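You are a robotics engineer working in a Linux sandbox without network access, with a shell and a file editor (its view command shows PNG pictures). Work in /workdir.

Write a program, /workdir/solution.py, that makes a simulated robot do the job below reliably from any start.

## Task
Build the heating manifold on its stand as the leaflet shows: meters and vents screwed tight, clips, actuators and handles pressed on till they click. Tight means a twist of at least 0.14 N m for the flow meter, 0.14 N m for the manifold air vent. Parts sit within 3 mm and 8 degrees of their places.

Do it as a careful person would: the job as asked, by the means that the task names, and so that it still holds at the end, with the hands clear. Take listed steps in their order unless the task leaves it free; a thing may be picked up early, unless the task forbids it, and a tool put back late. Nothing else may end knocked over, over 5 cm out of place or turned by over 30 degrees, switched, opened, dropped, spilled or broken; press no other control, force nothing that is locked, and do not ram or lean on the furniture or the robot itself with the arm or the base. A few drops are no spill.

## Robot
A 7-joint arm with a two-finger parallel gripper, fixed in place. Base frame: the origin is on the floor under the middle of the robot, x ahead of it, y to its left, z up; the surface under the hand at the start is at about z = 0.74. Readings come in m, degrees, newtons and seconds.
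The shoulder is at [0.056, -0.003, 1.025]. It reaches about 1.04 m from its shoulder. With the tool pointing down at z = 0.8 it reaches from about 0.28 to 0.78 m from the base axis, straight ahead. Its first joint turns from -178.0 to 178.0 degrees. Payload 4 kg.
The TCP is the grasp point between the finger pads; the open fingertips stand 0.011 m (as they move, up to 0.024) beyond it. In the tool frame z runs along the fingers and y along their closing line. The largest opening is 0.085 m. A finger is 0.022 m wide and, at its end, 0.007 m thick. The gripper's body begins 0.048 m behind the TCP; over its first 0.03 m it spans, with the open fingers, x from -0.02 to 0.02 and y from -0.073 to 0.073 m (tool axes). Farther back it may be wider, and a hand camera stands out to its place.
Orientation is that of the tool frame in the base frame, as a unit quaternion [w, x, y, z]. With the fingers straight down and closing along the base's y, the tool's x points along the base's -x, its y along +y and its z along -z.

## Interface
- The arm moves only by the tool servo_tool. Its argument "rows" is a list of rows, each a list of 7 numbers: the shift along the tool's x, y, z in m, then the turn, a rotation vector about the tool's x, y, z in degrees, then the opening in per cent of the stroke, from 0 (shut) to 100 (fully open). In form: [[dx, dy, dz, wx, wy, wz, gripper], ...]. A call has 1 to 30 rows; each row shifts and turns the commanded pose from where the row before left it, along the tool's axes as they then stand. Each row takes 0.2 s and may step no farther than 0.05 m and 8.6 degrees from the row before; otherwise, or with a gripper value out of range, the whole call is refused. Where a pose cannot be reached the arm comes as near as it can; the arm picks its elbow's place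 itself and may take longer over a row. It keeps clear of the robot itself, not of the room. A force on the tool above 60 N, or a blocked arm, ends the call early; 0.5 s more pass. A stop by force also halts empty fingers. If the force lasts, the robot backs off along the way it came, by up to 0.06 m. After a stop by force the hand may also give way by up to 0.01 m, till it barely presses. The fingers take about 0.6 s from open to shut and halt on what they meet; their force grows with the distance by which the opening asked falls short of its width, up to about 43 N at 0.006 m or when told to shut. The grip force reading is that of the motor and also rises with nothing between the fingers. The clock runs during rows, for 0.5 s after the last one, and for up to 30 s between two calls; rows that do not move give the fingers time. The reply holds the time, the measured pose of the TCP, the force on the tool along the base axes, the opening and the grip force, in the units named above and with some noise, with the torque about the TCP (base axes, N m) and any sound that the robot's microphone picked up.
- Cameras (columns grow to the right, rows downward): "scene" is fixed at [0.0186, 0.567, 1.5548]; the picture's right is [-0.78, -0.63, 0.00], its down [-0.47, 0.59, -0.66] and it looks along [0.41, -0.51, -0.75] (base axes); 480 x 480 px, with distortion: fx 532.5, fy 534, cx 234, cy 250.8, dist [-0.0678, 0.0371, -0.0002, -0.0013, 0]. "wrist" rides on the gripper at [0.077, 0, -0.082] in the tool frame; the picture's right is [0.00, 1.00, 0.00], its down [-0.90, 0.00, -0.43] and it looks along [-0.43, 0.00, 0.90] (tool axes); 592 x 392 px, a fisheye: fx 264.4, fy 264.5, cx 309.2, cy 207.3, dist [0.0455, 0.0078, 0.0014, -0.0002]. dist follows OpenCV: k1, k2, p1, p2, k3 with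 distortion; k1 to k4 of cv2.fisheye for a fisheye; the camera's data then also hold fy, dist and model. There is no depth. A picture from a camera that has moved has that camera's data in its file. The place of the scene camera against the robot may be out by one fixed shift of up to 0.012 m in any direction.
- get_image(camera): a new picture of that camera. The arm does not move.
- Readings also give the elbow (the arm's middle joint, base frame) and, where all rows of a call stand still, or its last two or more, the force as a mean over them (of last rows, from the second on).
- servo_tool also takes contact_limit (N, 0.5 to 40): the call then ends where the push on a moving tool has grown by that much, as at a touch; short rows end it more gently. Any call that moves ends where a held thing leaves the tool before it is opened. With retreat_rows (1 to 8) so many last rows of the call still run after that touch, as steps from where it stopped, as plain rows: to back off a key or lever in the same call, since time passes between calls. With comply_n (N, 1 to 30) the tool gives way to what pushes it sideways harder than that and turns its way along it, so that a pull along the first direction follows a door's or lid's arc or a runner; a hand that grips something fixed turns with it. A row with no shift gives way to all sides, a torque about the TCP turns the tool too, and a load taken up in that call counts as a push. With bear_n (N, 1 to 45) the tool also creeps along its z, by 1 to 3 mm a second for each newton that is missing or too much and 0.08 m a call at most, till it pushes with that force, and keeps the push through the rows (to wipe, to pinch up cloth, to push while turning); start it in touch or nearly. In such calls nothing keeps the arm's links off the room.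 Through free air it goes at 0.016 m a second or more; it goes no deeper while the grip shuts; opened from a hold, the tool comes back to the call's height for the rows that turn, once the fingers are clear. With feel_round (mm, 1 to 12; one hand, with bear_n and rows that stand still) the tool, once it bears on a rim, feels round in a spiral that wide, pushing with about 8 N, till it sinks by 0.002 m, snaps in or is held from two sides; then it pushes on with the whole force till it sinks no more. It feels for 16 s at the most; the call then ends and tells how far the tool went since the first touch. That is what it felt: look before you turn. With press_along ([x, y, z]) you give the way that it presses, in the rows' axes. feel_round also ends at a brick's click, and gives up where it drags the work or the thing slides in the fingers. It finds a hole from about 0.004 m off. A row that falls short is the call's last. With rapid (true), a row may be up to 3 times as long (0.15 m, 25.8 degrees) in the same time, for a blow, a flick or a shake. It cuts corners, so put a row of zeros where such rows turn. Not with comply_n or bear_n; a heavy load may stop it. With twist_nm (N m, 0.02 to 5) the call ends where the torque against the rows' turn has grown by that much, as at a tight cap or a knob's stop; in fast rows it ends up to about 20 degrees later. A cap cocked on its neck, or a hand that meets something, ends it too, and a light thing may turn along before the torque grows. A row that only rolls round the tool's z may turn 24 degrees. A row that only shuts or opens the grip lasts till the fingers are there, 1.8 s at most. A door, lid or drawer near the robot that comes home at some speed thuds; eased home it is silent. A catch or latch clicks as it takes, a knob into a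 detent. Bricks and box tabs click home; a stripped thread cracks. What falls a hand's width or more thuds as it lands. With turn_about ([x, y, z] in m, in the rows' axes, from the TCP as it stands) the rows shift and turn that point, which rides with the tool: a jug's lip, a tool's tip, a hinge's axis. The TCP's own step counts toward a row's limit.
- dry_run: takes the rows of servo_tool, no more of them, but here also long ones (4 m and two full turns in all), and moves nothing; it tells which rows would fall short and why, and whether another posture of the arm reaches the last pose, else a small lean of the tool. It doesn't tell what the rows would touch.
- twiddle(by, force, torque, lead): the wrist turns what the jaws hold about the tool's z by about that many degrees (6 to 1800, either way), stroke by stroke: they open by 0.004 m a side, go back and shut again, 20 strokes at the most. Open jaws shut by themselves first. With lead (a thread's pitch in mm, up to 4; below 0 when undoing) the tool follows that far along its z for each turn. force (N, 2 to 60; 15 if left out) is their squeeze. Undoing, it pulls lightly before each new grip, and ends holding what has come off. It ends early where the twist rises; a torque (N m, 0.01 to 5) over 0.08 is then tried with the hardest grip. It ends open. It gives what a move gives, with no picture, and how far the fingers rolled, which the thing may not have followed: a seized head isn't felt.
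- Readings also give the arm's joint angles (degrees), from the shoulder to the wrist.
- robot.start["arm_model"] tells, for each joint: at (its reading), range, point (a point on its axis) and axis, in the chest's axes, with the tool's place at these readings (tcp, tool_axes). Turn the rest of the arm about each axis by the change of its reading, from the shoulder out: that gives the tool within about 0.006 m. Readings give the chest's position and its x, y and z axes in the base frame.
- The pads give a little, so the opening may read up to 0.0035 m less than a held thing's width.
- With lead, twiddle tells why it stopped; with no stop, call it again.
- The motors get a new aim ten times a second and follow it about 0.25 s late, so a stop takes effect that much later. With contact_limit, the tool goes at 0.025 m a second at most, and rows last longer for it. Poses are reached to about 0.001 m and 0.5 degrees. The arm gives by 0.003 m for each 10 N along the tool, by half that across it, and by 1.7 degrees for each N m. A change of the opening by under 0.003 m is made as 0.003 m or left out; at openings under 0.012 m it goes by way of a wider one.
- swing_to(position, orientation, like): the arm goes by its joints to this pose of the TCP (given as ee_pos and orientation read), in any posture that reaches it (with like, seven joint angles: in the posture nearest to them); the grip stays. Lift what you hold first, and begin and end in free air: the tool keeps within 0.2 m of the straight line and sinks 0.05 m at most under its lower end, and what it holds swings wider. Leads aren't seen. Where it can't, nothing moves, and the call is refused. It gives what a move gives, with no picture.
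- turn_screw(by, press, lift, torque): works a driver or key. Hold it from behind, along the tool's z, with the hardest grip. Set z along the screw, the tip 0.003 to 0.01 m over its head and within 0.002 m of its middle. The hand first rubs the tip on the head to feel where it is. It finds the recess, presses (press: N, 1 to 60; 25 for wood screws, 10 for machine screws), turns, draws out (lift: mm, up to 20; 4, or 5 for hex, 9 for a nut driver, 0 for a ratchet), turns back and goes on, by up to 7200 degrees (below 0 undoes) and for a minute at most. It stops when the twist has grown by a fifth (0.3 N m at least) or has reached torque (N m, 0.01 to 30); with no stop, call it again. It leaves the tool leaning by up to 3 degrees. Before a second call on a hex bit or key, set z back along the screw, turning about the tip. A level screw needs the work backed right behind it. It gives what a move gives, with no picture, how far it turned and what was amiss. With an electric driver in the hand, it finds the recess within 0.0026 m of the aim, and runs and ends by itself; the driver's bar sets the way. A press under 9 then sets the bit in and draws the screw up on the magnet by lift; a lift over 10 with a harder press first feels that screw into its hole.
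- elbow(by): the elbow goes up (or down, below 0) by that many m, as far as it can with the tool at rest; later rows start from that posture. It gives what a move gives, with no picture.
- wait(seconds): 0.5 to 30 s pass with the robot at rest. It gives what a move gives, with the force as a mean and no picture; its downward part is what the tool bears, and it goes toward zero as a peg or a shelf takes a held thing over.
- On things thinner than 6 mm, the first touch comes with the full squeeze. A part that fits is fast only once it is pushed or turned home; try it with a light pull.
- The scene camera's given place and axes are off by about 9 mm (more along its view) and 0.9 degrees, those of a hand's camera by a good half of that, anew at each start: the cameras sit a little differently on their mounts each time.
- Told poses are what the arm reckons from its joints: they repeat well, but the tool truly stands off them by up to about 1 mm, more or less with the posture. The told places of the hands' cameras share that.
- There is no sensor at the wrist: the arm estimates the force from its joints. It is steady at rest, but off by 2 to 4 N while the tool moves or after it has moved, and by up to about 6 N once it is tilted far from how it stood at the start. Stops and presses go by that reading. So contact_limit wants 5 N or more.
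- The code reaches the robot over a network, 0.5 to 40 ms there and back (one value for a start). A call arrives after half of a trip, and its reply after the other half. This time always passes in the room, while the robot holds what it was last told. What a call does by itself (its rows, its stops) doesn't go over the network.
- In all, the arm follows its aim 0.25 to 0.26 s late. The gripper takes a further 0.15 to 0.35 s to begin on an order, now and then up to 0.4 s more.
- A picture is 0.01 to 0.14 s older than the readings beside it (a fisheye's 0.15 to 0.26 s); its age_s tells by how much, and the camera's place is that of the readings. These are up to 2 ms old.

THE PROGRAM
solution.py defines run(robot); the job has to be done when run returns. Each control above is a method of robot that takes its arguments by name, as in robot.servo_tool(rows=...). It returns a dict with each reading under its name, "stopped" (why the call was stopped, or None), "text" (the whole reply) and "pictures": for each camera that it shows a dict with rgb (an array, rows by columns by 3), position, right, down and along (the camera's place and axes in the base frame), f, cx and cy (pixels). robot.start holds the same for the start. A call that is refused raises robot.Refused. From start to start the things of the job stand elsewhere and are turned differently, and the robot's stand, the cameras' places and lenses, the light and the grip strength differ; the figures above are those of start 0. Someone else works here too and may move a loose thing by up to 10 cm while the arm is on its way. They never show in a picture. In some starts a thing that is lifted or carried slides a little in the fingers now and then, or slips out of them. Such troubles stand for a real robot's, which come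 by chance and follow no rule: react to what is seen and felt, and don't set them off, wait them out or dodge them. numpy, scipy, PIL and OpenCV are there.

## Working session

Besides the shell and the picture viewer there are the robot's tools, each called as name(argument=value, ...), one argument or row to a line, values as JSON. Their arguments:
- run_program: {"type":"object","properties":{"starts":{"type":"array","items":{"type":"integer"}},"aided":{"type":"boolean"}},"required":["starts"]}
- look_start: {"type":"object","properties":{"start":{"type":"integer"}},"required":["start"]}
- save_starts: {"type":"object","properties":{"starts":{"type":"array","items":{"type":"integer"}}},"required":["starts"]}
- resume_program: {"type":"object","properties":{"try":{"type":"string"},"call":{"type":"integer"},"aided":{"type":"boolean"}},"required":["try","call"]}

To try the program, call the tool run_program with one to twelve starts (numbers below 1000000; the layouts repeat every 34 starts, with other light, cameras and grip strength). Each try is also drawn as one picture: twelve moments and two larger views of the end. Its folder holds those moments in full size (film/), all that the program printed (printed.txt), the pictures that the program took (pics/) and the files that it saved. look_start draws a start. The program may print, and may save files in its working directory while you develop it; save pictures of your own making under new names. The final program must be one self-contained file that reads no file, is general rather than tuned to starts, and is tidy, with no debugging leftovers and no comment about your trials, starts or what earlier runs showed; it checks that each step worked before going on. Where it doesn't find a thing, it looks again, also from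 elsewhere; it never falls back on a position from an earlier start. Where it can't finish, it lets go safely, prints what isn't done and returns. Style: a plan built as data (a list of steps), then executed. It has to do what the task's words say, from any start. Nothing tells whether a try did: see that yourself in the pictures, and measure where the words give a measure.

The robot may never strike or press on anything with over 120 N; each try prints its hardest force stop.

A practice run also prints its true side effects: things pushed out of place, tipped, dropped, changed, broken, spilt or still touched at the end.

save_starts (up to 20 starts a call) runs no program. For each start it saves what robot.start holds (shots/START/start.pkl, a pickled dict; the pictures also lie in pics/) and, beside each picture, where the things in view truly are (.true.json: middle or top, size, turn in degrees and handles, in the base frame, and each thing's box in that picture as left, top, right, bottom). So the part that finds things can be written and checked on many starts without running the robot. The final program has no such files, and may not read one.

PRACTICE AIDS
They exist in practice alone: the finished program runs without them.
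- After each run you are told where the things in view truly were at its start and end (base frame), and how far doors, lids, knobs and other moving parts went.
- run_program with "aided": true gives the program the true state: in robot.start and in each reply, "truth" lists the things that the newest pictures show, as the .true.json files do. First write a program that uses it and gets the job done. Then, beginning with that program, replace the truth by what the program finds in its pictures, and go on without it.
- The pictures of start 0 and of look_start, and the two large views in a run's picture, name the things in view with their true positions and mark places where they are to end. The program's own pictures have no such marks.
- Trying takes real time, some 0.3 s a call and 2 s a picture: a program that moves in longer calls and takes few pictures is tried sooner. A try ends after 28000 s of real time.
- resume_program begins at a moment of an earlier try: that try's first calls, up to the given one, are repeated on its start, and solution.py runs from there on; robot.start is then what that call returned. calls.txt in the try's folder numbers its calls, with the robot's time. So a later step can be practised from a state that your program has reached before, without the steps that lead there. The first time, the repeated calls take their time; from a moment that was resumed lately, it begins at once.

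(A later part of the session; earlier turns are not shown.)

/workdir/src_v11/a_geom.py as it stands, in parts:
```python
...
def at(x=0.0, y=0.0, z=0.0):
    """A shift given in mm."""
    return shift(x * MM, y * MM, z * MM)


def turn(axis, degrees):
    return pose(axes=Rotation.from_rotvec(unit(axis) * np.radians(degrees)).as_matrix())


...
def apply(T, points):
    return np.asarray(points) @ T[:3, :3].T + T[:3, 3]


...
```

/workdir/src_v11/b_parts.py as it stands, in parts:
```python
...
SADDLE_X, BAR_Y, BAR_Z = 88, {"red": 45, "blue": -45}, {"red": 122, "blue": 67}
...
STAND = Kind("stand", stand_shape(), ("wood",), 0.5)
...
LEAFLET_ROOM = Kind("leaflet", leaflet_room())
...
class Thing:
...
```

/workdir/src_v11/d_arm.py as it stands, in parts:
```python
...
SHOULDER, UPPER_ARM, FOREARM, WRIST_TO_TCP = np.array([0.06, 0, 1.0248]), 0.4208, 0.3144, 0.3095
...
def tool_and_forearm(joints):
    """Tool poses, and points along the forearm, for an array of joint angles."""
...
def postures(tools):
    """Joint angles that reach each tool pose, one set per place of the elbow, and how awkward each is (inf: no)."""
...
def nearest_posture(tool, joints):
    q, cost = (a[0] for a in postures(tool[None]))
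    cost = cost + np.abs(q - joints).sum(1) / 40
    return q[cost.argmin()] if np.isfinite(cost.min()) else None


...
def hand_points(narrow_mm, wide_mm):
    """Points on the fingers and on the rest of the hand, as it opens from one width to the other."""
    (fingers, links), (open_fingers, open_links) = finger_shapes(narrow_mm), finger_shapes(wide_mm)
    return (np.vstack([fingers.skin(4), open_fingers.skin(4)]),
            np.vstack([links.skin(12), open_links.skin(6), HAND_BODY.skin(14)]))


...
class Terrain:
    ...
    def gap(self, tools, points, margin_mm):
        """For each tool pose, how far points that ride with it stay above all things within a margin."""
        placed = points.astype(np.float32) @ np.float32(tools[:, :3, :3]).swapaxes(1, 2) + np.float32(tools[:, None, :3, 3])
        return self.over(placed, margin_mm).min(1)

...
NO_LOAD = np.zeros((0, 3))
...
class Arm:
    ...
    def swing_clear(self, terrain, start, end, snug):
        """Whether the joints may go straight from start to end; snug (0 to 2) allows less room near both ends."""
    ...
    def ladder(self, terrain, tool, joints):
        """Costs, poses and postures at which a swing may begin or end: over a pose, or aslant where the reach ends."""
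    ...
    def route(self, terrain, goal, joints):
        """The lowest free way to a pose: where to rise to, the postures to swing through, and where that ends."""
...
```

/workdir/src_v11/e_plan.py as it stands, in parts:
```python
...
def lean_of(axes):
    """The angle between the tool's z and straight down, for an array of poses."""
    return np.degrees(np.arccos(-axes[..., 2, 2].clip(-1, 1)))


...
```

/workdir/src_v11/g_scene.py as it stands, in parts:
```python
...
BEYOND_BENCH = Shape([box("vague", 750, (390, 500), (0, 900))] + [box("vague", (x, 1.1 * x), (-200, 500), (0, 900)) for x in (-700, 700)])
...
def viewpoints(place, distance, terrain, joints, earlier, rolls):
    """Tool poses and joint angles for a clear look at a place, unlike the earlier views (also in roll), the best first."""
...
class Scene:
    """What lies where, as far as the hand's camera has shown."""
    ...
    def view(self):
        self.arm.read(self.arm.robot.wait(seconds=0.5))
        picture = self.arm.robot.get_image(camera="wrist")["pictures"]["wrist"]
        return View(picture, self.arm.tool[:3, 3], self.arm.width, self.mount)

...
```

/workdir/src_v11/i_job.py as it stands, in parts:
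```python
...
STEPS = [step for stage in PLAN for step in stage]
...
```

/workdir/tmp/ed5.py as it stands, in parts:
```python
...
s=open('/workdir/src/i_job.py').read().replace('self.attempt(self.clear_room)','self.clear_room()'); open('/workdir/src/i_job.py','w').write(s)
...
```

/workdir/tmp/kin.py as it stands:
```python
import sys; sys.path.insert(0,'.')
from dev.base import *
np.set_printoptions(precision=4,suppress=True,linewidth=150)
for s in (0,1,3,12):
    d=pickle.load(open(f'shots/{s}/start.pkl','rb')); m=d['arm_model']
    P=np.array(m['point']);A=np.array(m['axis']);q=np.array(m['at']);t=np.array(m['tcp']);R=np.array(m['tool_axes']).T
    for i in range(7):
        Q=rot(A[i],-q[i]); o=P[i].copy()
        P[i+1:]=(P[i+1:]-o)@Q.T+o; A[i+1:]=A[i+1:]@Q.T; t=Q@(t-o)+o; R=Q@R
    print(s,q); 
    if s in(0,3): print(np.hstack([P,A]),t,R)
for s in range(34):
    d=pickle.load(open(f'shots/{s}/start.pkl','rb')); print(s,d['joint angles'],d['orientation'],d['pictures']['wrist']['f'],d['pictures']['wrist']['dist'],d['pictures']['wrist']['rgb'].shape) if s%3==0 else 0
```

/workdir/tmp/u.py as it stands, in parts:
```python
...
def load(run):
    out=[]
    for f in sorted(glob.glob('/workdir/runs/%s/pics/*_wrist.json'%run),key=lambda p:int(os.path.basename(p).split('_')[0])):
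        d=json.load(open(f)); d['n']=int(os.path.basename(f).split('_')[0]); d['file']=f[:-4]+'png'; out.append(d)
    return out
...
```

View /workdir/runs/053_start193/film.png

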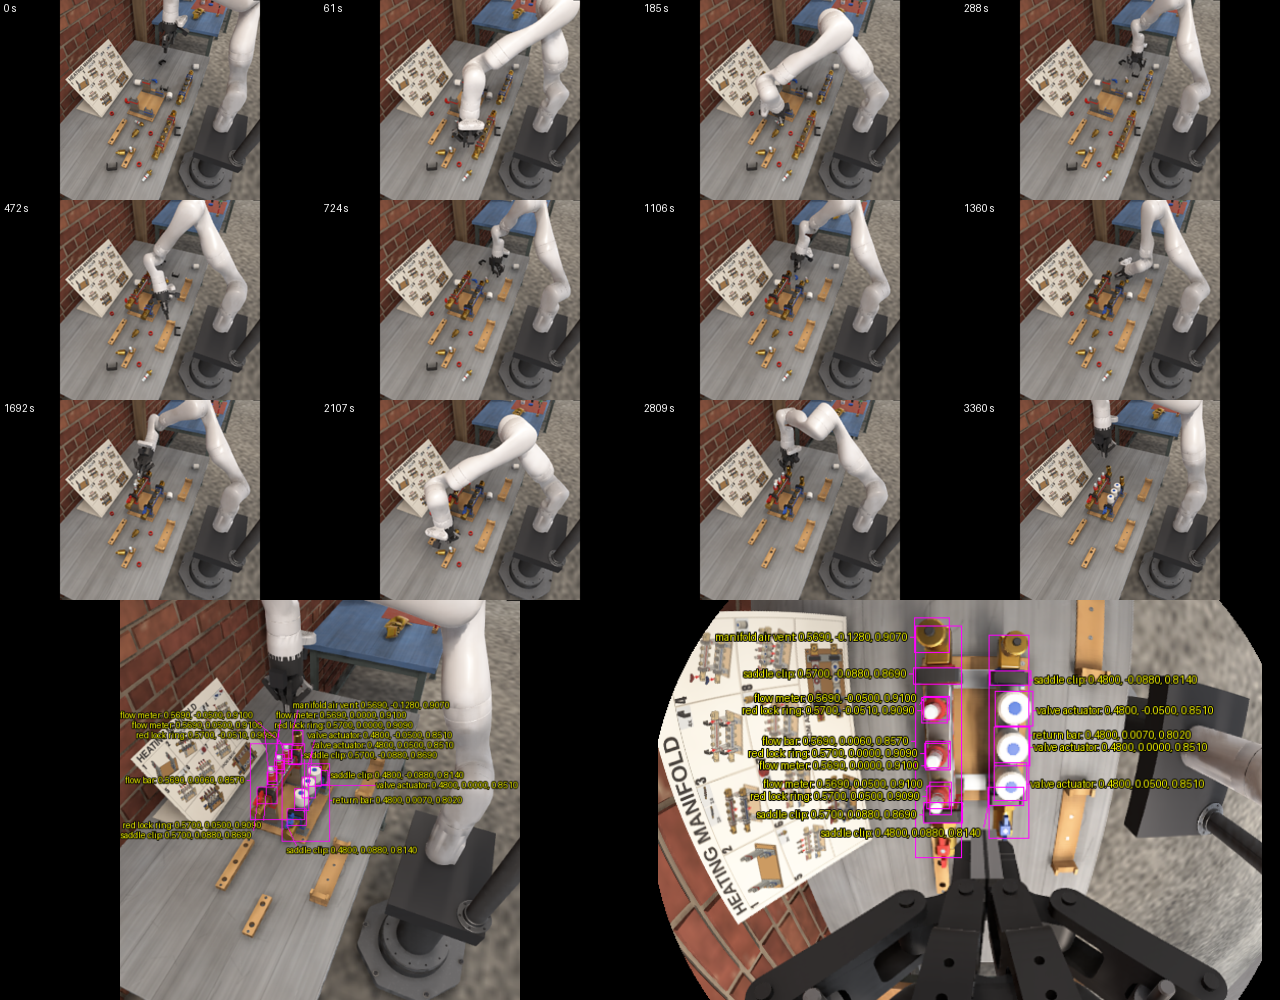

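```bash
cd /workdir; cat > tmp/k.py <<'EOF'
from tmp.u import *
D=load('053_start193')
C=[l.split() for l in open('runs/053_start193/calls.txt')]
G=[c for c in C if c[-1]=='get_image']
print(len(G),len(D),[d['n'] for d in D[:3]],G[:2])
D=D[len(D)-len(G):]
prev=0;off=0
for g,d in zip(G,D):
    n=int(g[0]); o=d['n']-n
    seq=''.join({'servo_tool':'s','swing_to':'W','wait':'.','get_image':'','twiddle':'T'}[c[-1]] for c in C if prev<int(c[0])<=n)
    T=view(d).tool
    if o!=off or 1750<float(g[1])<2200: print(n,d['n'],g[1],seq,np.int32(T[:3,3]*1000).tolist(),int(lean_of(T)),'OFF %+d'%(o-off) if o!=off else '')
    prev,off=n,o
EOF
./py -m tmp.k | cut -c1-120 | head -120
```

```text
267 268 [0, 4, 8] [['4', '4.9', 's', 'get_image'], ['7', '7.9', 's', 'get_image']]
7 8 7.9 W. [484, -185, 1019] 0 OFF +1
13 15 14.4 W. [480, 190, 1020] 0 OFF +1
19 22 25.0 W. [518, 76, 950] 18 OFF +1
22 26 29.2 W. [546, -95, 935] 35 OFF +1
25 30 38.6 W. [527, -36, 965] 18 OFF +1
31 37 48.7 W. [474, 81, 940] 36 OFF +1
35 42 56.3 WW. [440, -87, 921] 36 OFF +1
38 46 62.2 W. [364, 357, 945] 18 OFF +1
44 53 68.3 W. [355, -16, 961] 0 OFF +1
50 60 75.1 W. [272, -440, 945] 18 OFF +1
56 67 80.9 W. [583, -276, 945] 18 OFF +1
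62 74 86.3 W. [645, 135, 945] 17 OFF +1
69 82 131.1 WW. [249, -293, 975] 35 OFF +1
72 86 139.2 W. [406, 385, 881] 17 OFF +1
78 93 150.4 W. [464, 344, 903] 17 OFF +1
81 97 158.2 W. [359, 416, 870] 17 OFF +1
84 101 176.3 W. [525, 198, 853] 0 OFF +1
87 105 185.2 W. [472, 176, 855] 17 OFF +1
92 111 199.7 Wss. [517, 161, 814] 2 OFF +1
99 119 208.1 sssss. [517, 161, 764] 2 OFF +1
106 127 219.0 sssWs. [490, -249, 799] 2 OFF +1
119 142 243.0 ssssssssssW. [494, -195, 851] 0 OFF +2
126 150 260.9 Ws. [473, -153, 812] 0 OFF +1
136 161 272.6 ssssssss. [474, -152, 761] 0 OFF +1
152 178 297.7 sssssssW. [336, -173, 1006] 0 OFF +1
160 187 319.7 Wss. [336, -184, 847] 0 OFF +1
178 206 341.6 sssWs. [480, 10, 873] 0 OFF +1
188 217 357.4 sssssssW. [328, 204, 1007] 0 OFF +1
196 226 385.7 Wss. [336, 196, 847] 0 OFF +1
210 241 403.7 sssWs. [571, 10, 928] 0 OFF +1
223 255 427.0 W. [504, 84, 949] 17 OFF +1
232 265 448.7 W. [517, -114, 949] 35 OFF +1
241 275 472.4 W. [358, 108, 827] 35 OFF +1
260 295 503.7 sssWs. [408, -394, 798] 4 OFF +1
278 314 528.8 WWs. [401, -408, 813] 35 OFF +1
303 340 564.8 sssssssW. [501, -399, 846] 18 OFF +1
321 359 596.6 ssssssss. [445, -439, 780] 0 OFF +1
352 391 643.1 ssssssssssWsssssssssWs. [412, -340, 853] 0 OFF +1
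361 401 658.0 WWWs. [445, -313, 814] 34 OFF +1
390 431 697.8 sssssssW. [445, -390, 846] 17 OFF +1
405 447 727.7 sssss. [444, -322, 781] 0 OFF +1
431 474 768.1 sssssssWssssssssWs. [453, 446, 836] 18 OFF +1
455 499 807.4 ssWWWs. [534, 465, 807] 54 OFF +1
481 526 854.1 ssssss. [526, 479, 781] 0 OFF +1
510 556 900.3 Ws. [599, -427, 812] 0 OFF +1
548 595 951.9 sssssss. [494, -360, 764] 35 OFF +1
572 620 997.1 WWs. [485, -361, 831] 0 OFF +1
614 663 1059.3 sssssssssssWsssssssssssssWs. [525, -225, 848] 0 OFF +1
648 698 1109.4 sssssssW. [565, -200, 848] 0 OFF +1
682 733 1168.2 sssssssW. [565, -201, 851] 0 OFF +1
732 784 1250.5 sssssssWssssssssWs. [676, 5, 848] 0 OFF +1
760 813 1291.0 sssWs. [566, -280, 798] 30 OFF +1
814 868 1369.0 ssssssssssW. [510, -239, 834] 18 OFF +1
860 915 1432.9 ssssssssssWssssssssWs. [465, -207, 856] 0 OFF +1
910 967 1614.7 ssssssssTTssssW. [307, 441, 856] 0 OFF +2
963 1021 1692.9 sssWWs. [570, -18, 961] 54 OFF +1
991 1050 1813.6 ssssTTssssWWs. [525, 109, 942] 0 OFF +1
994 1053 1816.7 W. [511, 190, 898] 36 
997 1056 1821.0 W. [492, 104, 938] 18 
1002 1061 1828.2 sWs. [525, -51, 942] 0 
1005 1064 1831.5 W. [516, -100, 943] 17 
1008 1067 1838.2 W. [510, -149, 928] 35 
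1012 1071 1854.9 Ws. [508, -86, 898] 17 
1016 1075 1860.1 sW. [511, -25, 901] 17 
1021 1080 1870.0 sWs. [507, -147, 887] 35 
1027 1086 1882.8 sWsW. [363, 358, 945] 18 
1030 1089 1885.5 W. [364, 205, 961] 0 
1033 1092 1888.9 W. [355, -16, 961] 0 
1036 1095 1892.3 W. [347, -234, 960] 0 
1039 1098 1895.7 W. [272, -440, 945] 17 
1042 1102 1899.2 W. [563, -448, 945] 17 OFF +1
1045 1105 1902.2 W. [583, -277, 945] 17 
1048 1108 1904.8 W. [637, -82, 945] 18 
1051 1111 1907.6 W. [645, 134, 944] 18 
1054 1114 1910.6 W. [645, 354, 944] 17 
1103 1164 2000.6 sWssssssssssssWsssssssssssssWssssssssWsssssssWs. [505, 53, 943] 0 OFF +1
1106 1167 2007.5 W. [505, 94, 949] 18 
1109 1170 2013.9 W. [539, 88, 951] 18 
1115 1176 2028.0 sWWs. [465, -109, 929] 17 
1119 1180 2039.7 WW. [521, -151, 931] 35 
1122 1183 2046.0 W. [526, -112, 949] 36 
1127 1188 2056.5 sWW. [340, 439, 961] 0 
1130 1191 2061.3 W. [347, 300, 946] 18 
1133 1194 2064.7 W. [410, 60, 945] 18 
1136 1197 2067.7 W. [416, -165, 945] 18 
1139 1200 2070.8 W. [416, -385, 945] 18 
1142 1203 2074.1 W. [652, -359, 945] 18 
1145 1206 2076.8 W. [653, -207, 960] 0 
1148 1209 2079.5 W. [645, 14, 960] 0 
1151 1212 2082.2 W. [637, 232, 960] 0 
1154 1215 2085.1 W. [564, 446, 946] 18 
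1157 1218 2094.2 W. [408, 386, 866] 18 
1160 1221 2097.9 W. [469, 353, 889] 17 
1165 1227 2110.3 Wss. [464, 344, 845] 0 OFF +1
1172 1234 2118.9 sssss. [464, 344, 795] 0 
1179 1241 2129.2 sssWs. [571, -49, 961] 0 
1191 1253 2144.2 sssssssWss. [570, -50, 983] 0 
1204 1267 2247.6 sssTTssssWs. [695, 203, 834] 0 OFF +1
1273 1337 2366.0 ssssssssW. [380, 423, 834] 0 OFF +1
1355 1420 2488.7 sssssssW. [446, 239, 856] 0 OFF +1
1383 1451 2538.1 sssWWWWs. [473, -138, 898] 54 OFF +3
1409 1478 2674.5 sssTTsssssWs. [481, 386, 857] 0 OFF +1
1466 1536 2846.4 sssTTssssWWWs. [412, -51, 865] 0 OFF +1
1532 1603 2964.8 ssWW. [485, -248, 810] 44 OFF +1
1631 1703 3114.7 sssssssW. [526, -241, 865] 0 OFF +1
1726 1799 3278.8 ssWW. [358, -444, 811] 44 OFF +1
```

```bash
cd /workdir; sed -n 978,1032p runs/053_start193/calls.txt | awk '{printf "%s:%s:%s ", $1,$2,substr($4,1,5)}'; echo; ./py -m tmp.v 053_start193 1050 1056 1061 1064 1067 1071 1075 1080 1164; cat src/g_scene.py
```

```text
978:1712.7:servo 979:1715.7:servo 980:1716.6:servo 981:1779.9:twidd 982:1802.8:twidd 983:1803.7:servo 984:1804.6:servo 985:1806.3:servo 986:1807.8:servo 987:1810.2:swing 988:1811.2:swing 989:1812.5:servo 990:1813.6:wait 991:1813.6:get_i 992:1815.7:swing 993:1816.7:wait 994:1816.7:get_i 995:1820.0:swing 996:1821.0:wait 997:1821.0:get_i 998:1822.2:servo 999:1825.8:swing 1000:1827.2:servo 1001:1828.2:wait 1002:1828.2:get_i 1003:1830.4:swing 1004:1831.5:wait 1005:1831.5:get_i 1006:1837.2:swing 1007:1838.2:wait 1008:1838.2:get_i 1009:1852.6:swing 1010:1853.9:servo 1011:1854.9:wait 1012:1854.9:get_i 1013:1856.1:servo 1014:1859.1:swing 1015:1860.1:wait 1016:1860.1:get_i 1017:1862.2:servo 1018:1867.6:swing 1019:1868.9:servo 1020:1870.0:wait 1021:1870.0:get_i 1022:1872.4:servo 1023:1877.4:swing 1024:1878.6:servo 1025:1881.8:swing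 1026:1882.8:wait 1027:1882.8:get_i 1028:1884.5:swing 1029:1885.5:wait 1030:1885.5:get_i 1031:1887.9:swing 1032:1888.9:wait 


# ---------------------------------------------------------------- keeping track of the bench

SIGHT = unit((-0.2, 0, 1))
UNSURVEYED = Shape([box("vague", (0, 1200), 1000, (0, 130))]), shift(z=BENCH)
BEYOND_BENCH = Shape([box("vague", 750, (390, 500), (0, 900))] + [box("vague", (x, 1.1 * x), (-200, 500), (0, 900)) for x in (-700, 700)])


def grid_on(T, x, y):
    return apply(T, np.stack(np.meshgrid(np.arange(*x, 0.004), np.arange(*y, 0.004), [0], indexing="ij"), -1)[:, :, 0])


def viewpoints(place, distance, terrain, joints, earlier, rolls):
    """Tool poses and joint angles for a clear look at a place, unlike the earlier views (also in roll), the best first."""
    tools = pose(place) @ ATTITUDES @ pose(-SIGHT * distance - CAMERA[:3, 3])
    q, cost = postures(tools)
    cost = cost + np.abs(q - joints).sum(-1) / 250
    q, cost = q[np.arange(len(q)), cost.argmin(1)], cost.min(1)
    back = -tools[:, :3, :3] @ SIGHT
    line = place + Z * 0.01 + back[:, None] * np.linspace(0.04, distance, 40)[:, None]
    cost += 6 * (1 - back[:, 2]) + sum(2 * (line[..., 2] < terrain.under(line, margin)).any(1) for margin in (2, 14))
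    for view in earlier:
        to = view.eye - place
        cost += 4 * np.exp((back @ unit(to) - 1) / 0.1) * (np.linalg.norm(to) < distance * 1.4)
        cost += rolls * np.exp((tools[:, :3, 0] @ view.tool[:3, 0] - 1) / 0.4)
    k = np.argsort(cost)[:np.isfinite(cost).sum()]
    fingers, body = hand_points(0, 0)
    if len(k):
        k = k[(terrain.gap(tools[k], np.vstack([fingers[::12], body[::5]]), 24) > 0.025) & terrain.arm_clear(q[k])]
    return zip(tools[k[:3]], q[k[:3]])


class Scene:
    """What lies where, as far as the hand's camera has shown."""

    def __init__(self, arm):
        self.arm, self.mount, self.stand = arm, CAMERA, None
        self.things, self.unknown, self.terrains = [], [UNSURVEYED], {}
        self.mishaps = []                   # tool poses at which something went wrong
        self.misses, self.phantoms = [], []
        self.in_vain = []                   # places, each with a view that did not show what was wanted there
        self.enough = {}                    # how sure a find must be, for kinds that have been hard to find

    def all(self, kind):
        return [thing for thing in self.things if thing.kind is kind]

    def missing(self):
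        return [kind for kind in (*BARS.values(), *FITTINGS, *SMALL_PARTS) if len(self.all(kind)) < kind.count]

    def bodies(self, *without):
        return [thing.body for thing in self.things if thing not in without]

    def terrain(self, *without):
        bodies = self.bodies(*without) + self.unknown
        key = tuple((shape, T.tobytes()) for shape, T in bodies)
        if key not in self.terrains:
            self.terrains = {**dict(list(self.terrains.items())[-2:]), key: Terrain(bodies, self.mishaps)}
        return self.terrains[key]

    def forget(self, thing):
        self.things = [other for other in self.things if other is not thing]

    def missed(self, thing):
        """The fingers have closed on nothing. The second time at one place, what shows there is taken for a phantom."""
        if any(overlap(thing, other) for other in self.misses):
            self.forget(thing)
            self.phantoms.append(thing)
        self.misses.append(Thing(thing.kind, thing.T))

    def view(self):
        self.arm.read(self.arm.robot.wait(seconds=0.5))
        picture = self.arm.robot.get_image(camera="wrist")["pictures"]["wrist"]
        return View(picture, self.arm.tool[:3, 3], self.arm.width, self.mount)

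    def study(self, view):
        return Study(view, self.bodies(), self.stand and self.stand.T)

    def look_at(self, place, distance, earlier=(), rolls=0):
        """Take the empty hand to where it sees a place well. Returns a list of one view, or of none."""
        if self.arm.opening:
            self.arm.jaws(0)
        terrain = self.terrain()
        for farther in (1, 1.25, 1.55):
            for tool, joints in viewpoints(place, distance * farther, terrain, self.arm.joints, earlier, rolls):
                with contextlib.suppress(Setback):
                    self.arm.travel(terrain, tool, joints)
                    return [self.view()]
        return []

    def look_round(self, place, distance, count, earlier=(), rolls=0):
        views = []
        for _ in range(count):
            views += self.look_at(place, distance, [*earlier, *views], rolls)
        return views

    def find_stand(self):
        """Sweep the bench for the stand. Returns the views taken."""
        views, grid = [], grid_on(shift(z=BENCH), (0.1, 0.76), (-0.66, 0.66))
        for reach, azimuths in ((0.46, (0, -24, -48, 24, 48)), (0.58, (72, 36, 0, -36, -72)), (0.4, (-84, -12, 12, 84))):
            for azimuth in azimuths:
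                views += self.look_at(apply(turn(Z, azimuth), (reach, 0, BENCH)) + SHOULDER * X, 0.37)
            studies = [Study(view, []) for view in views]
            found = find(STAND, 3, studies, grid, Terrain([]), [])
            log('STAND', [round(f.sure, 2) for f in found])  # DBG
            for thing in [thing for thing in found if thing.sure > GONE and np.linalg.norm((thing.centre - SHOULDER)[:2]) < 0.75][:2]:
                if close := self.prove_stand(thing, studies):
                    return views + close
        raise Setback("the stand is not found")

    def prove_stand(self, found, studies):
        """Learn from close views of the stand how the camera sits on the hand. Returns them, or none if it is not the stand."""
        T = found.T if found.T[:3, 1] @ (found.centre - SHOULDER) > 0 else found.T @ turn(Z, 180)
        self.stand = Thing(STAND, T, loose=False)
        self.things = [self.stand, Thing(LEAFLET_ROOM, T @ at(10, 180), loose=False)]
        near = [study.view for study in clearest(studies, STAND.shape, self.stand.centre, 3)]
        self.mount, _ = calibrate([self.stand], near, self.mount)
        close = self.look_round(self.stand.centre, 0.25, 6, rolls=3)
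        self.mount, support = calibrate([self.stand], near + close, self.mount)
        log('CALIB', round(support, 2), np.round((self.mount - CAMERA)[:3, 3] / MM, 1), np.round(self.stand.T[:3, 3] / MM, 1), round(heading(self.stand.T[:3, 0]), 2))  # DBG
        if support < 0.3:
            self.mount, self.stand, self.things, close = CAMERA, None, [], []
        for study in studies:
            study.view.set_mount(self.mount)
        return close

    def bench_grid(self):
        return grid_on(self.stand.T, (-0.62, 0.62), (-0.28, 0.34))

    def over_bench(self, place):
        x, y, _ = apply(inverse(self.stand.T), place)
        return abs(x) < 0.66 and -0.29 < y < 0.4

    def sweep(self):
        """Views of the whole bench."""
        views = []
        for y, xs in ((-0.17, (-0.44, -0.22, 0, 0.22, 0.44)), (0.12, (0.44, 0.22, 0, -0.22, -0.44))):
            for x in xs:
                views += self.look_at(apply(self.stand.T, (x, y, 0)), 0.31)
        return views

    def survey(self):
        """Find the stand, the leaflet and all that lies about."""
        studies, (room,) = [self.study(view) for view in self.find_stand() + self.sweep()], self.all(LEAFLET_ROOM)
        found = find(LEAFLET, 1, studies, self.bench_grid(), Terrain([]), self.bodies(room))
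        log('LEAF', [(round(f.sure, 2), np.round((inverse(self.stand.T) @ f.T)[:2, 3] / MM)) for f in found])  # DBG
        if found and found[0].sure > SURE:
            room.T = found[0].T
        self.take_stock(studies, self.bench_grid(), 3)

    def find_missing(self, studies, grid):
        """Add the things that are found. Returns what calls for a closer look."""
        doubts = []
        for kind in self.missing():
            count = kind.count - len(self.all(kind))
            beneath = [thing.body for thing in self.things if kind.grips and (
                thing.kind in (STAND, *FITTINGS) or not thing.loose and grid[0, 0, 2] > BENCH + 0.03)]
            sockets = [thing.T @ place for thing in self.things for place in SOCKETS.get((kind, thing.kind), ())]
            found = find(kind, count, studies, grid, Terrain(beneath), self.bodies(), sockets, self.over_bench)
            taken = self.phantoms + [thing for thing in self.things if thing.kind is kind or thing.kind.grips and thing.loose]
            found = [thing for thing in found if self.over_bench(thing.centre) and not any(overlap(thing, other) for other in taken)]
            good = [thing for thing in found[:count] if thing.sure > self.enough.get(kind, SURE)]
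            self.things += good
            doubts += [thing for thing in good if thing.sure < PLAIN and kind.grips]
            doubts += [thing for thing in found[len(good):count + 1] if thing.sure > (0.08 if len(good) < count else SURE)]
            log('  FIND', kind.name, count, [(round(f.sure, 2), *np.int32(np.round(f.centre / MM)).tolist()) for f in found[:count + 1]])  # DBG
        return doubts

    def take_stock(self, studies, grid, rounds):
        """Find what is missing, with closer looks at what is in doubt."""
        for left in range(rounds, 0, -1):
            doubts = self.find_missing(studies, grid)
            self.unknown = [(BEYOND_BENCH, self.stand.T)]
            if not doubts or left == 1:
                return
            for thing in sorted(doubts, key=lambda thing: heading(thing.centre - SHOULDER)):
                distance = 0.17 + thing.kind.shape.radius
                studies = studies + [self.study(view) for view in self.look_at(thing.centre, distance, [s.view for s in studies])]
            for thing in doubts:
                self.forget(thing)

    def rejudged(self, thing, studies, afresh=False):
        """The thing as the studies show it. With afresh, a pose that they leave in doubt is also searched for anew."""
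        bodies = self.bodies(thing)
        studies = [study.expecting(bodies) for study in studies]
        now = either_way(thing.kind, thing.T, studies, bodies)
        if afresh and GONE < now.sure < (1 if thing.kind in SMALL_PARTS else PLAIN) and thing.on_bench:
            ground = Terrain([other.body for other in self.things if other.kind in (STAND, *FITTINGS)])
            T = search(thing.kind, np.r_[thing.centre[:2], BENCH], studies, ground)
            return max(now, either_way(thing.kind, T, studies, bodies), key=lambda found: found.sure - 0.1 * (found is not now))
        return now

    def recheck(self, studies, place, wanted=None):
        """Refit the loose things round a place, and forget those that are gone. Returns whether all are still there."""
        count = len(self.things)
        near = [thing for thing in self.things if thing.loose and np.linalg.norm(thing.centre - place) < 0.13 + thing.kind.shape.radius]
        for thing in sorted(near, key=lambda thing: -thing.kind.shape.radius):
            now = self.rejudged(thing, studies, thing is wanted)
            keep('recheck', thing.kind.name, now.T, now.sure, now.seen, thing is wanted, self.mount)  # DBG
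            log('  recheck', thing.kind.name, '*' * (thing is wanted), round(now.sure, 2), round(now.seen, 2), np.round((now.centre - thing.centre) / MM, 1))  # DBG
            if now.sure < 0.75 * self.enough.get(thing.kind, SURE) if thing is wanted else now.sure < GONE and now.seen > 0.7 * len(studies):
                self.forget(thing)
            elif thing is wanted or now.sure > PLAIN and now.seen > 1.4:
                thing.T = now.T
        return len(self.things) == count

    def examine(self, place, wanted=None, size=0.03):
        """Look at a place from two sides, other ones than were tried in vain, and bring the knowledge of it up to date."""
        tried = [view for there, view in self.in_vain if np.linalg.norm(there - place) < 0.02]
        studies = [self.study(view) for view in self.look_round(place, 0.16 + size, 2, tried)]
        complete = self.recheck(studies, place, wanted)
        if wanted and wanted not in self.things:
            self.in_vain = self.in_vain[-4:] + [(place, study.view) for study in studies]
        grid = grid_on(shift(*place[:2], BENCH), (-0.2, 0.2), (-0.2, 0.2))
        self.take_stock(studies, grid, 1 if complete and wanted else 3)

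    def search_bench(self):
        """Look over the whole bench anew for what is missing or has been moved."""
        studies = [self.study(view) for view in self.sweep()]
        for thing in [thing for thing in self.things if thing.loose]:
            if self.rejudged(thing, studies).sure < SURE:
                self.forget(thing)
        self.take_stock(studies, self.bench_grid(), 3)

    def search_manifold(self, kind, seats):
        """Look for a part that may have fallen onto one of its seats, onto the stand's board or onto a bar."""
        views, count = [], len(self.all(kind))
        for x in (-0.08, 0.08):
            views += self.look_round(apply(self.stand.T, (x, 0, 0.05)), 0.24, 3, views)
        studies = [self.study(view) for view in views]
        seated = max((self.rejudged(seat, studies) for seat in seats if seat.kind is kind), key=lambda thing: thing.sure, default=None)
        log('  seated?', kind.name, seated and round(seated.sure, 2))  # DBG
        if seated and seated.sure > SURE and not any(overlap(seated, thing) for thing in self.phantoms + self.all(kind)):
            self.things.append(seated)
        bars = [thing for thing in self.things if thing.kind in BARS.values() and not thing.loose]
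        for grid in [grid_on(self.stand.T, (-0.3, 0.3), (-0.28, 0.25))] + [
                grid_on(bar.T @ at(z=20), (-0.18, 0.17), (-0.04, 0.04)) for bar in bars]:
            if len(self.all(kind)) == count:
                self.take_stock(studies, grid, 3)

    def search_for(self, kind, place, seats):
        """Look for a part that has fallen at a place, in ever wider rounds."""
        count = len(self.all(kind))
        searches = [lambda: self.examine(place, size=0.1), lambda: self.search_manifold(kind, seats), self.search_bench]
        for i in (1, 0, 2) if np.linalg.norm((place - self.stand.centre)[:2]) < 0.2 else (0, 2, 1):
            if len(self.all(kind)) == count:
                searches[i]()
        log('  searched', kind.name, [np.round(apply(inverse(self.stand.T), t.centre) / MM).tolist() + [round(angle(t.T[:3, 2], Z))] for t in self.all(kind)[count:]])  # DBG

    def measure_manifold(self):
        """Fit the stand, the bars and the camera's place on the hand together, on close views from all round. Returns these."""
        parts, views = [thing for thing in self.things if not thing.loose and thing.kind in (STAND, *BARS.values())], []
        for x in (-0.09, 0.09):
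            views += self.look_round(apply(self.stand.T, (x, 0, 0.11)), 0.18, 3, views, rolls=3)
        before = [thing.T for thing in parts]  # DBG
        self.mount, support = calibrate(parts, views, self.mount)
        log('CALIB', round(support, 2), np.round((self.mount - CAMERA)[:3, 3] / MM, 1), [(np.round((inverse(b) @ t.T)[:3, 3] / MM, 1), round(heading((inverse(b) @ t.T)[:3, 0]), 2)) for b, t in zip(before, parts)])  # DBG
        return views

    def refitted(self, base, view, load):
        """The pose of what a load is about to be set on, as it shows from the hand's present posture."""
        bodies = self.bodies(base) + [(load.thing.kind.shape, view.tool @ load.H)]
        T, support = fit(*base.body, [view], (0.5, 0.5, 0, 0, 0, 0.1), hiding(bodies), (5, 3))
        log('  refit', base.kind.name, round(support, 2), np.round((T - base.T)[:3, 3] / MM, 1), round(heading((inverse(base.T) @ T)[:3, 0]), 2))  # DBG
        return T if support > 0.25 else base.T
```

View /workdir/tmp/m.png

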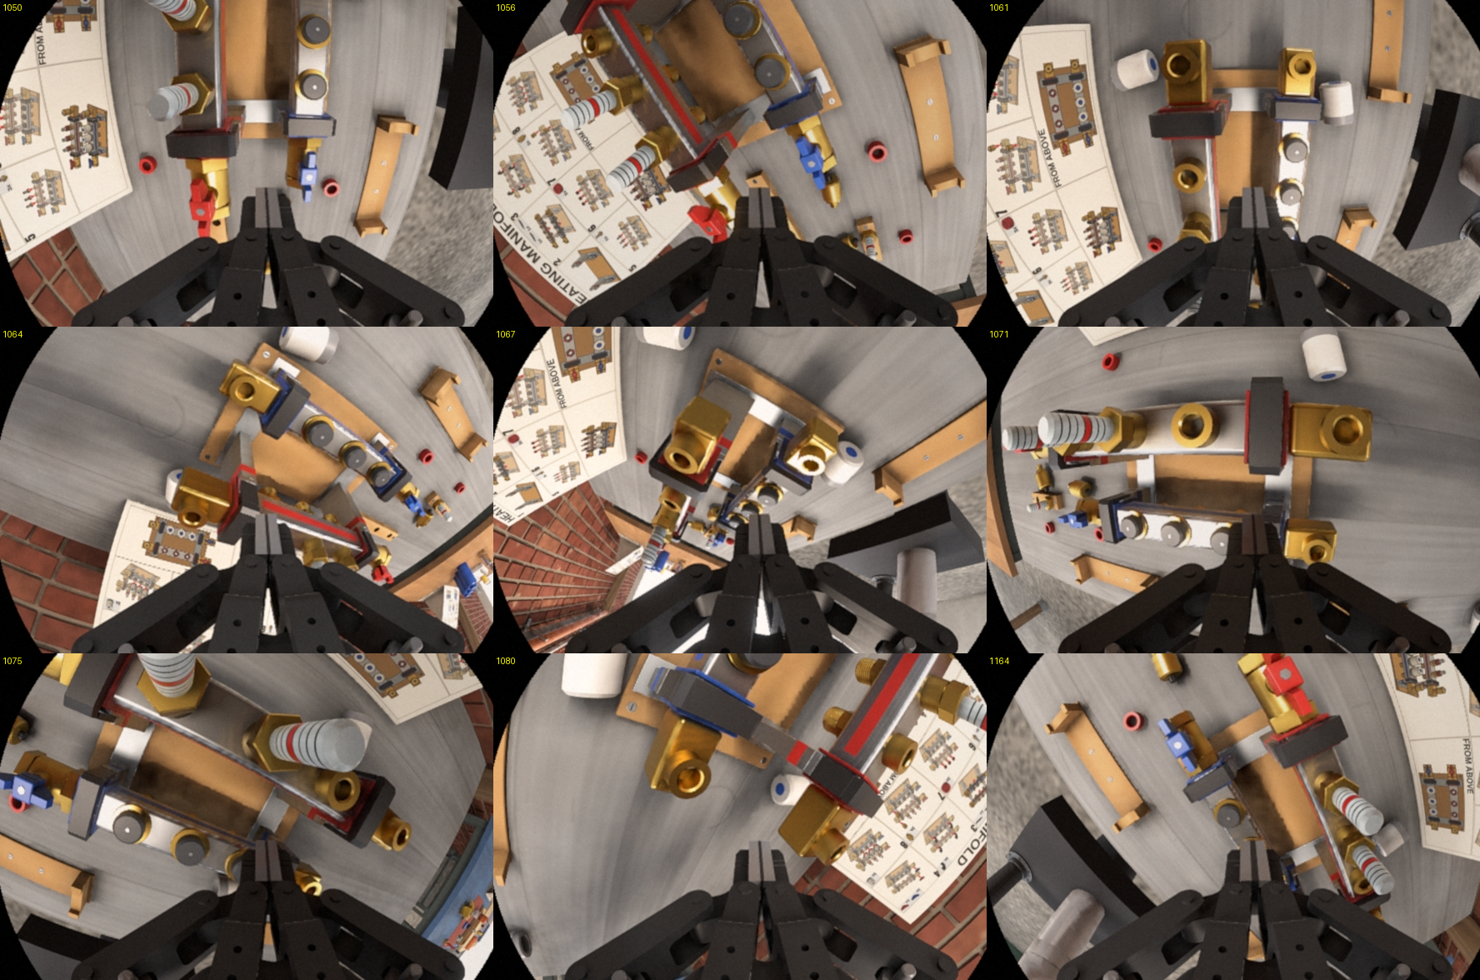

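```bash
cd /workdir; cat > solution.py <<'EOF'
def run(robot):
    print(robot.start["text"])
EOF
```

```text
(no output)
```

resume_program(
  try="053_start193",
  call=1023,
)

```text
start 193: the program ran to its end; ended at 1877 s after 0 calls; force stops 1, the hardest at 78 N; side effects: none; picture: runs/054_start193/film.png
truly, at the start (base frame, m): flow bar middle [0.335, 0.192, 0.782], turned -90.0 degrees; return bar middle [0.335, -0.188, 0.782], turned -90.0 degrees; red lock ring middle [0.401, 0.387, 0.747], turned -166.0 degrees; red lock ring middle [0.418, 0.201, 0.747], turned -59.0 degrees; red lock ring middle [0.694, 0.163, 0.747], turned 36.0 degrees; saddle clip middle [0.283, 0.132, 0.748], turned 17.0 degrees; saddle clip middle [0.522, 0.448, 0.748], turned 117.0 degrees; saddle clip middle [0.59, -0.423, 0.748], turned -23.0 degrees; saddle clip middle [0.474, -0.161, 0.748], turned 96.0 degrees; flow meter middle [0.506, 0.165, 0.751], turned 78.0 degrees; valve actuator middle [0.412, -0.089, 0.76], turned -77.0 degrees; flow meter middle [0.341, 0.423, 0.751], turned 160.0 degrees; valve actuator middle [0.33, -0.454, 0.76], turned -160.0 degrees; flow meter middle [0.464, 0.345, 0.776], turned -57.0 degrees; valve actuator middle [0.664, -0.133, 0.76], turned -169.0 degrees; manifold air vent middle [0.512, 0.367, 0.754], turned 105.0 degrees
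truly, at the end (base frame, m): flow bar middle [0.57, 0.007, 0.858], turned -90.0 degrees; return bar middle [0.48, 0.007, 0.802], turned -90.0 degrees; red lock ring middle [0.401, 0.387, 0.747], turned -166.0 degrees; red lock ring middle [0.418, 0.201, 0.747], turned -59.0 degrees; red lock ring middle [0.694, 0.163, 0.747], turned 36.0 degrees; saddle clip middle [0.48, 0.088, 0.814], turned 90.0 degrees; saddle clip middle [0.57, 0.089, 0.871], turned -91.0 degrees; saddle clip middle [0.57, -0.088, 0.871], turned -90.0 degrees; saddle clip middle [0.48, -0.088, 0.814], turned -90.0 degrees; flow meter middle [0.571, 0.051, 0.911], turned -175.0 degrees; valve actuator middle [0.412, -0.089, 0.76], turned -77.0 degrees; flow meter middle [0.571, 0.001, 0.911], turned -179.0 degrees; valve actuator middle [0.33, -0.454, 0.76], turned -160.0 degrees; flow meter middle [0.464, 0.345, 0.776], turned -57.0 degrees; valve actuator middle [0.664, -0.133, 0.76], turned -169.0 degrees; manifold air vent middle [0.512, 0.367, 0.754], turned 105.0 degrees
time_s: 1877.4
ee_pos: [0.5643, 0.002, 0.9706]
orientation: [0.264, 0.714, 0.633, 0.14]
contact_force: [1.1, 2.2, 0.0]
moment: [-0.15, 0.43, -0.18]
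gripper_width: 0.0
gripper_force: 0.1
joint angles: [15.0, 14.7, 5.7, 116.3, 41.2, 23.6, 38.7]
elbow: [0.165, 0.0232, 1.4322]
chest position: [-0.0001, 0.0005, 1.0248]
chest axes: [[1.0, 0.0006, 0.0001], [-0.0006, 1.0, -0.0002], [-0.0001, 0.0002, 1.0]]
heard: pop, pop
stops so far: 1, the hardest at 78 N
stopped: the force on the tool passed its limit at 78 N (the readings are from after the stop); the commanded pose is now the measured one
```

```bash
cd /workdir; cp solution_v11.py solution.py
```

```text
(no output)
```

```bash
cd /workdir; cat dev/kin.py | head -60; cat > tmp/k2.py <<'EOF'
from tmp.u import *
import dev.lib as L
L.log=lambda *a:None; L.keep=lambda *a:None
np.set_printoptions(linewidth=200,suppress=True,precision=3)
D={d['n']:d for d in load('053_start193')}
stand=at(524.6,0,740)@turn(Z,-90)
print(np.round(stand@at(0,BAR_Y['red'],BAR_Z['red']),3)[:3,3], SHOULDER)
sc=Scene(None); sc.stand=Thing(STAND,stand,loose=False); sc.things=[sc.stand,Thing(LEAFLET_ROOM,stand@at(10,180),loose=False)]
sc.unknown=[(BEYOND_BENCH,stand)]
base={STAND:stand}
for st in STEPS[:10]:
    T=base[st.on]@st.place; base[st.kind]=T; sc.things.append(Thing(st.kind,T,loose=False)); print(st.kind.name,np.round(T[:3,3],3),round(apply(T,st.kind.shape.corners)[:,2].max(),4))
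terrain=sc.terrain()
T0=view(D[1080]).tool
q,c=postures(T0[None]); 
for qq,cc in zip(q[0],c[0]):
    if np.isfinite(cc): print(np.int32(qq),round(cc,2))
stop=np.array([15.0, 14.7, 5.7, 116.3, 41.2, 23.6, 38.7])
print('stop',tool_and_forearm(stop[None])[0][0][:3,3])
arm=Arm.__new__(Arm); arm.load=NO_LOAD; arm.width=0
for i in np.argsort(c[0])[:3]:
    arm.tool,arm.joints=T0,q[0][i]
    for tool,joints in viewpoints(apply(stand,(-0.44,-0.17,0)),0.31,terrain,arm.joints,(),0):
        up,way,down=arm.route(terrain,tool,nearest_posture(tool,joints))
        print('from',np.int32(arm.joints),'up',up[:3,3],'way',[np.int32(w) for w in way],'down',down[:3,3],'goal',tool[:3,3])
        break
EOF
./py -m tmp.k2
```

```text
"""kinematic dry run of the whole job on random layouts: kin.py seed0 seed1"""
from dev.off import *
import dev.lib as L, collections
STAT=collections.defaultdict(list); NOTE=[]
L.log=lambda *a: NOTE.append(' '.join(map(str,a))) if a[0] in('SETBACK','ASIDE','PUSH') else STAT['moves'].append(1) if a[0]=='MOVE' else None
L.print=lambda *a:None; L.resumed=lambda j:False
class FakeArm(Arm):
    def __init__(s):
        s.heard='';s.popped=False;s.load=NO_LOAD; s.joints=np.array([0,12,0,85,0,83,0.]); s.tool=s.aim=s.bound_for=tool_and_forearm(s.joints[None])[0][0]; s.width=s.opening=0; s.force=0; s.squeeze=20; s.robot=type('R',(),dict(n=0,twiddle=None))
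    def hold(s,n=2,**o):
        if 'bear_n' in o: s.heard='snap'
    def order(s,c,**k): return dict(stopped='torque asked')
    def jaws(s,o): s.opening=s.width=o
    def move(s,goal,step=0,**o):
        if o.get('contact_limit')==7 and len(s.load): goal=shift(z=max(0,BENCH-apply(goal,s.load)[:,2].min()))@goal
        if o.get('contact_limit')==6: goal=shift(z=.006)@goal
        q=nearest_posture(goal,s.joints)
        if q is None: NOTE.append('unreachable move'); return
        s.joints=q; s.tool=s.aim=goal
    def swing(s,goal,q,splits=2):
        STAT['deg'].append(abs(q-s.joints).max())
        if len(s.load): STAT['high'].append(goal[2,3]-BENCH)
        s.joints=q; s.tool=s.aim=goal
def pick(s,thing,grasp):
    s.reach_round(thing,grasp); s.arm.width=grasp.width; s.load=type('Ld',(),dict(thing=thing,width=grasp.width,H=inverse(grasp.G),follow=lambda s,v:None))()
    s.arm.load=apply(s.load.H,thing.kind.shape.skin(10)); s.scene.forget(thing); s.arm.rise(0.055)
lt=Hand.lower_to
Hand.grip=lambda s,o:None; Hand.draw_up=lambda s,h,*a:s.arm.rise(h); Hand.pick=pick; Hand.lower_to=lambda s,T,h,b: lt(s,T,h,0)
Scene.view=lambda s:type('V',(),dict(tool=s.arm.tool,eye=(s.arm.tool@CAMERA)[:3,3])); Scene.study=lambda s,v:None; Scene.rejudged=lambda s,t,st,a=0:t; Scene.take_stock=lambda *a:None; Scene.survey=lambda s:None
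Scene.refitted=lambda s,b,v,l:b.T; Scene.measure_manifold=lambda s:[]; Scene.search_bench=lambda s:None
def sf(s,kind,place,seats): raise Setback('lost')
Scene.search_for=sf
STANDS=[v[0] if v[0][:3,1]@(v[0][:3,3]-SHOULDER)>0 else v[0]@turn(Z,180) for v in pickle.load(open('/workdir/tmp/stands.pkl','rb')).values()]
FIX=[(HOLDERS[0],(-260,71)),(HOLDERS[1],(-374,-59)),(CRADLE,(190,-190)),(CRADLE,(-190,-190))]
def layout(seed,gap=4):
    rng=np.random.default_rng(seed); S=STANDS[seed%len(STANDS)]
    job=Job.__new__(Job); job.arm=FakeArm(); job.scene=sc=Scene(job.arm); job.hand=Hand(job.arm,sc); job.done={}; sc.unknown=[]
    sc.stand=Thing(STAND,S,loose=False); sc.things=[sc.stand,Thing(LEAFLET_ROOM,S@at(10,205),loose=False)]+[Thing(k,S@at(*p)) for k,p in FIX]
    sc.things+=[Thing(BARS['red'],S@at(-190,-190,46.5)),Thing(BARS['blue'],S@at(190,-190,46.5))]
    if np.linalg.norm((sc.things[-1].centre-SHOULDER)[:2])<0.3: sc.things[-1].T=S@at(250,0,40)@turn(Z,90)
    for k in SMALL_PARTS:
        for _ in range(k.count):
            te=sc.terrain()
            while True:
                p=apply(S,(rng.uniform(-.53,.53),rng.uniform(-.26,.15),0)); r=np.linalg.norm((p-SHOULDER)[:2])
                T=k.resting(k.rests[0] if k in(RING,METER,VENT) else LYING,p,rng.uniform(0,360))
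                if 0.3<r<0.9 and te.under(apply(T,k.shape.skin(4)),gap).max()<BENCH+1e-4: break
            sc.things.append(Thing(k,T))
    return job
if __name__=='__main__':
    for seed in range(int(sys.argv[1]),int(sys.argv[2])):
        job=layout(seed); STAT.clear(); NOTE.clear(); t=time.time()
        try: job.build()
        except Setback as e: NOTE.append('GAVE UP '+str(e))
        c=collections.Counter(n.split('[')[0] for n in NOTE)
        print(seed,'done',len(job.done),'moves',len(STAT['moves']),'deg',int(sum(STAT['deg'])),'high',np.round(np.percentile(STAT['high'],[50,90,100]),2),'%ds'%(time.time()-t),dict(c),flush=True)
[0.57  0.    0.862] [0.06  0.    1.025]
return bar [ 0.48  -0.     0.807] 0.84
flow bar [0.57  0.    0.862] 0.895
saddle clip [0.48  0.088 0.796] 0.832
saddle clip [ 0.48  -0.088  0.796] 0.832
saddle clip [0.57  0.088 0.851] 0.887
saddle clip [ 0.57  -0.088  0.851] 0.887
blue handle [0.48  0.132 0.83 ] 0.851
red handle [0.57  0.132 0.885] 0.906
flow meter [0.57  0.05  0.878] 0.942
flow meter [0.57  0.    0.878] 0.942
[  20   43   74  130  -98   61 -124] 2.51
[ 20  43  74 130  81 -61  55] 2.32
[-159  -43 -105  130  -98   61 -124] 2.77
[-159  -43 -105  130   81  -61   55] 2.58
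[  13   33   58  130  -98   46 -122] 2.04
[ 13  33  58 130  81 -46  57] 1.86
[-166  -33 -121  130  -98   46 -122] 3.43
[-166  -33 -121  130   81  -46   57] 3.24
[  -2   25   34  130  -99   31 -118] 1.52
[ -2  25  34 130  80 -31  61] 1.32
[ -29   21    0  130 -104   17 -111] 0.96
[-29  21   0 130  75 -17  68] 0.65
[ -55   25  -34  130 -153    4  -59] 2.33
[-55  25 -34 130  26  -4 120] 0.98
[ 124  -25  145  130 -153    4  -59] 3.25
[124 -25 145 130  26  -4 120] 1.9
[-71  33 -58 130 107  13  42] 2.15
[ -71   33  -58  130  -72  -13 -137] 1.78
[108 -33 121 130 107  13  42] 2.68
[ 108  -33  121  130  -72  -13 -137] 2.3
[-78  43 -74 130 100  27  52] 2.52
[ -78   43  -74  130  -79  -27 -127] 2.31
[101 -43 105 130 100  27  52] 2.79
[ 101  -43  105  130  -79  -27 -127] 2.57
stop [0.564 0.    0.972]
from [-29  21   0 130  75 -17  68] up [ 0.508 -0.148  0.967] way [array([ 41,  18,   0, 106, -19,  44,  61], dtype=int32)] down [0.355 0.356 0.946] goal [0.355 0.356 0.946]
from [ -29   21    0  130 -104   17 -111] up [ 0.432 -0.123  0.967] way [array([  57,   34,    0,   73,    0,   71, -117], dtype=int32)] down [0.346 0.454 0.962] goal [0.346 0.454 0.962]
from [-55  25 -34 130  26  -4 120] up [ 0.508 -0.148  0.967] way [array([-11,  10,   0, 113, -25,  33, 149], dtype=int32), array([  5,  12,   0, 109, -23,  39, 129], dtype=int32), array([ 40,  16,   0, 100, -17,  51,  88], dtype=int32)] down [0.363 0.358 0.987] goal [0.363 0.358 0.947]
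```

```bash
cd /workdir; cat >> tmp/k2.py <<'EOF'
print('----')
fingers, body = hand_points(0,0); points=np.vstack([fingers[::12], body[::5]]); allp=np.vstack([fingers,body])
Ts=tool_and_forearm(stop[None])[0]
print('gap at stop',terrain.gap(Ts,points,24),terrain.gap(Ts,allp,2))
goals=[(t,j) for q0 in (np.array([-29,21,0,130,75,-17,68.]),) for t,j in viewpoints(apply(stand,(-0.44,-0.17,0)),0.31,terrain,q0,(),0)]
from scipy.optimize import minimize_scalar
for t,j in goals:
  for cost,down,end in arm.ladder(terrain,t,j)[:3]:
    def miss(k):
        T=tool_and_forearm((end+(stop-end)*k)[None])[0][0]; return np.linalg.norm((T-T0)[:2,3])*100+np.degrees(Rotation.from_matrix(T[:3,:3].T@T0[:3,:3]).magnitude())/5
    ks=np.arange(1,5,.02); k=ks[np.argmin([miss(k) for k in ks])]; s=end+(stop-end)*k
    print(np.int32(end),np.round(down[:3,3],3),'k',round(k,2),'miss',round(miss(k),1),np.int32(s),tool_and_forearm(s[None])[0][0][:3,3],[arm.swing_clear(terrain,s,end,n) for n in range(3)])
EOF
./py -m tmp.k2 | sed -n '/----/,$p'
```

```text
----
gap at stop [0.006] [0.004]
[ 41  18   0 106 -19  44  61] [0.355 0.356 0.946] k 1.78 miss 11.1 [ -5  11  10 123  88   7  21] [ 0.548 -0.18   0.998] [False, False, False]
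[ 41  16   0 102 -17  50  58] [0.355 0.356 0.986] k 1.9 miss 5.5 [ -8  13  10 128  93   0  21] [ 0.512 -0.157  0.941] [False, False, False]
[ 41  13   0  97 -15  57  55] [0.355 0.356 1.026] k 1.8 miss 7.9 [ -6  15  10 131  86  -3  25] [ 0.5   -0.111  0.91 ] [False, False, False]
[ 40  19   0 105 -19  44  91] [0.363 0.358 0.947] k 1.74 miss 14.0 [ -4  10   9 124  86   7   0] [ 0.547 -0.165  0.995] [False, False, False]
[ 40  16   0 100 -17  51  88] [0.363 0.358 0.987] k 1.88 miss 9.6 [ -7  12  10 129  92  -1  -5] [ 0.508 -0.146  0.941] [False, False, False]
[ 40  14   0  95 -15  58  86] [0.363 0.358 1.027] k 1.72 miss 13.2 [ -3  14   9 130  82  -1   4] [ 0.509 -0.102  0.919] [False, False, False]
[ 42  18   0 107 -19  43  30] [0.346 0.358 0.947] k 1.68 miss 9.8 [ -3  12   9 122  82   9  44] [ 0.558 -0.171  0.999] [False, False, False]
[ 42  15   0 102 -17  50  27] [0.346 0.358 0.987] k 1.86 miss 5.1 [ -8  14  10 127  91   0  48] [ 0.52  -0.164  0.944] [False, False, False]
[ 42  13   0  98 -15  57  24] [0.346 0.358 1.027] k 1.78 miss 4.8 [ -6  15  10 130  85  -2  49] [ 0.506 -0.12   0.912] [False, False, False]
```

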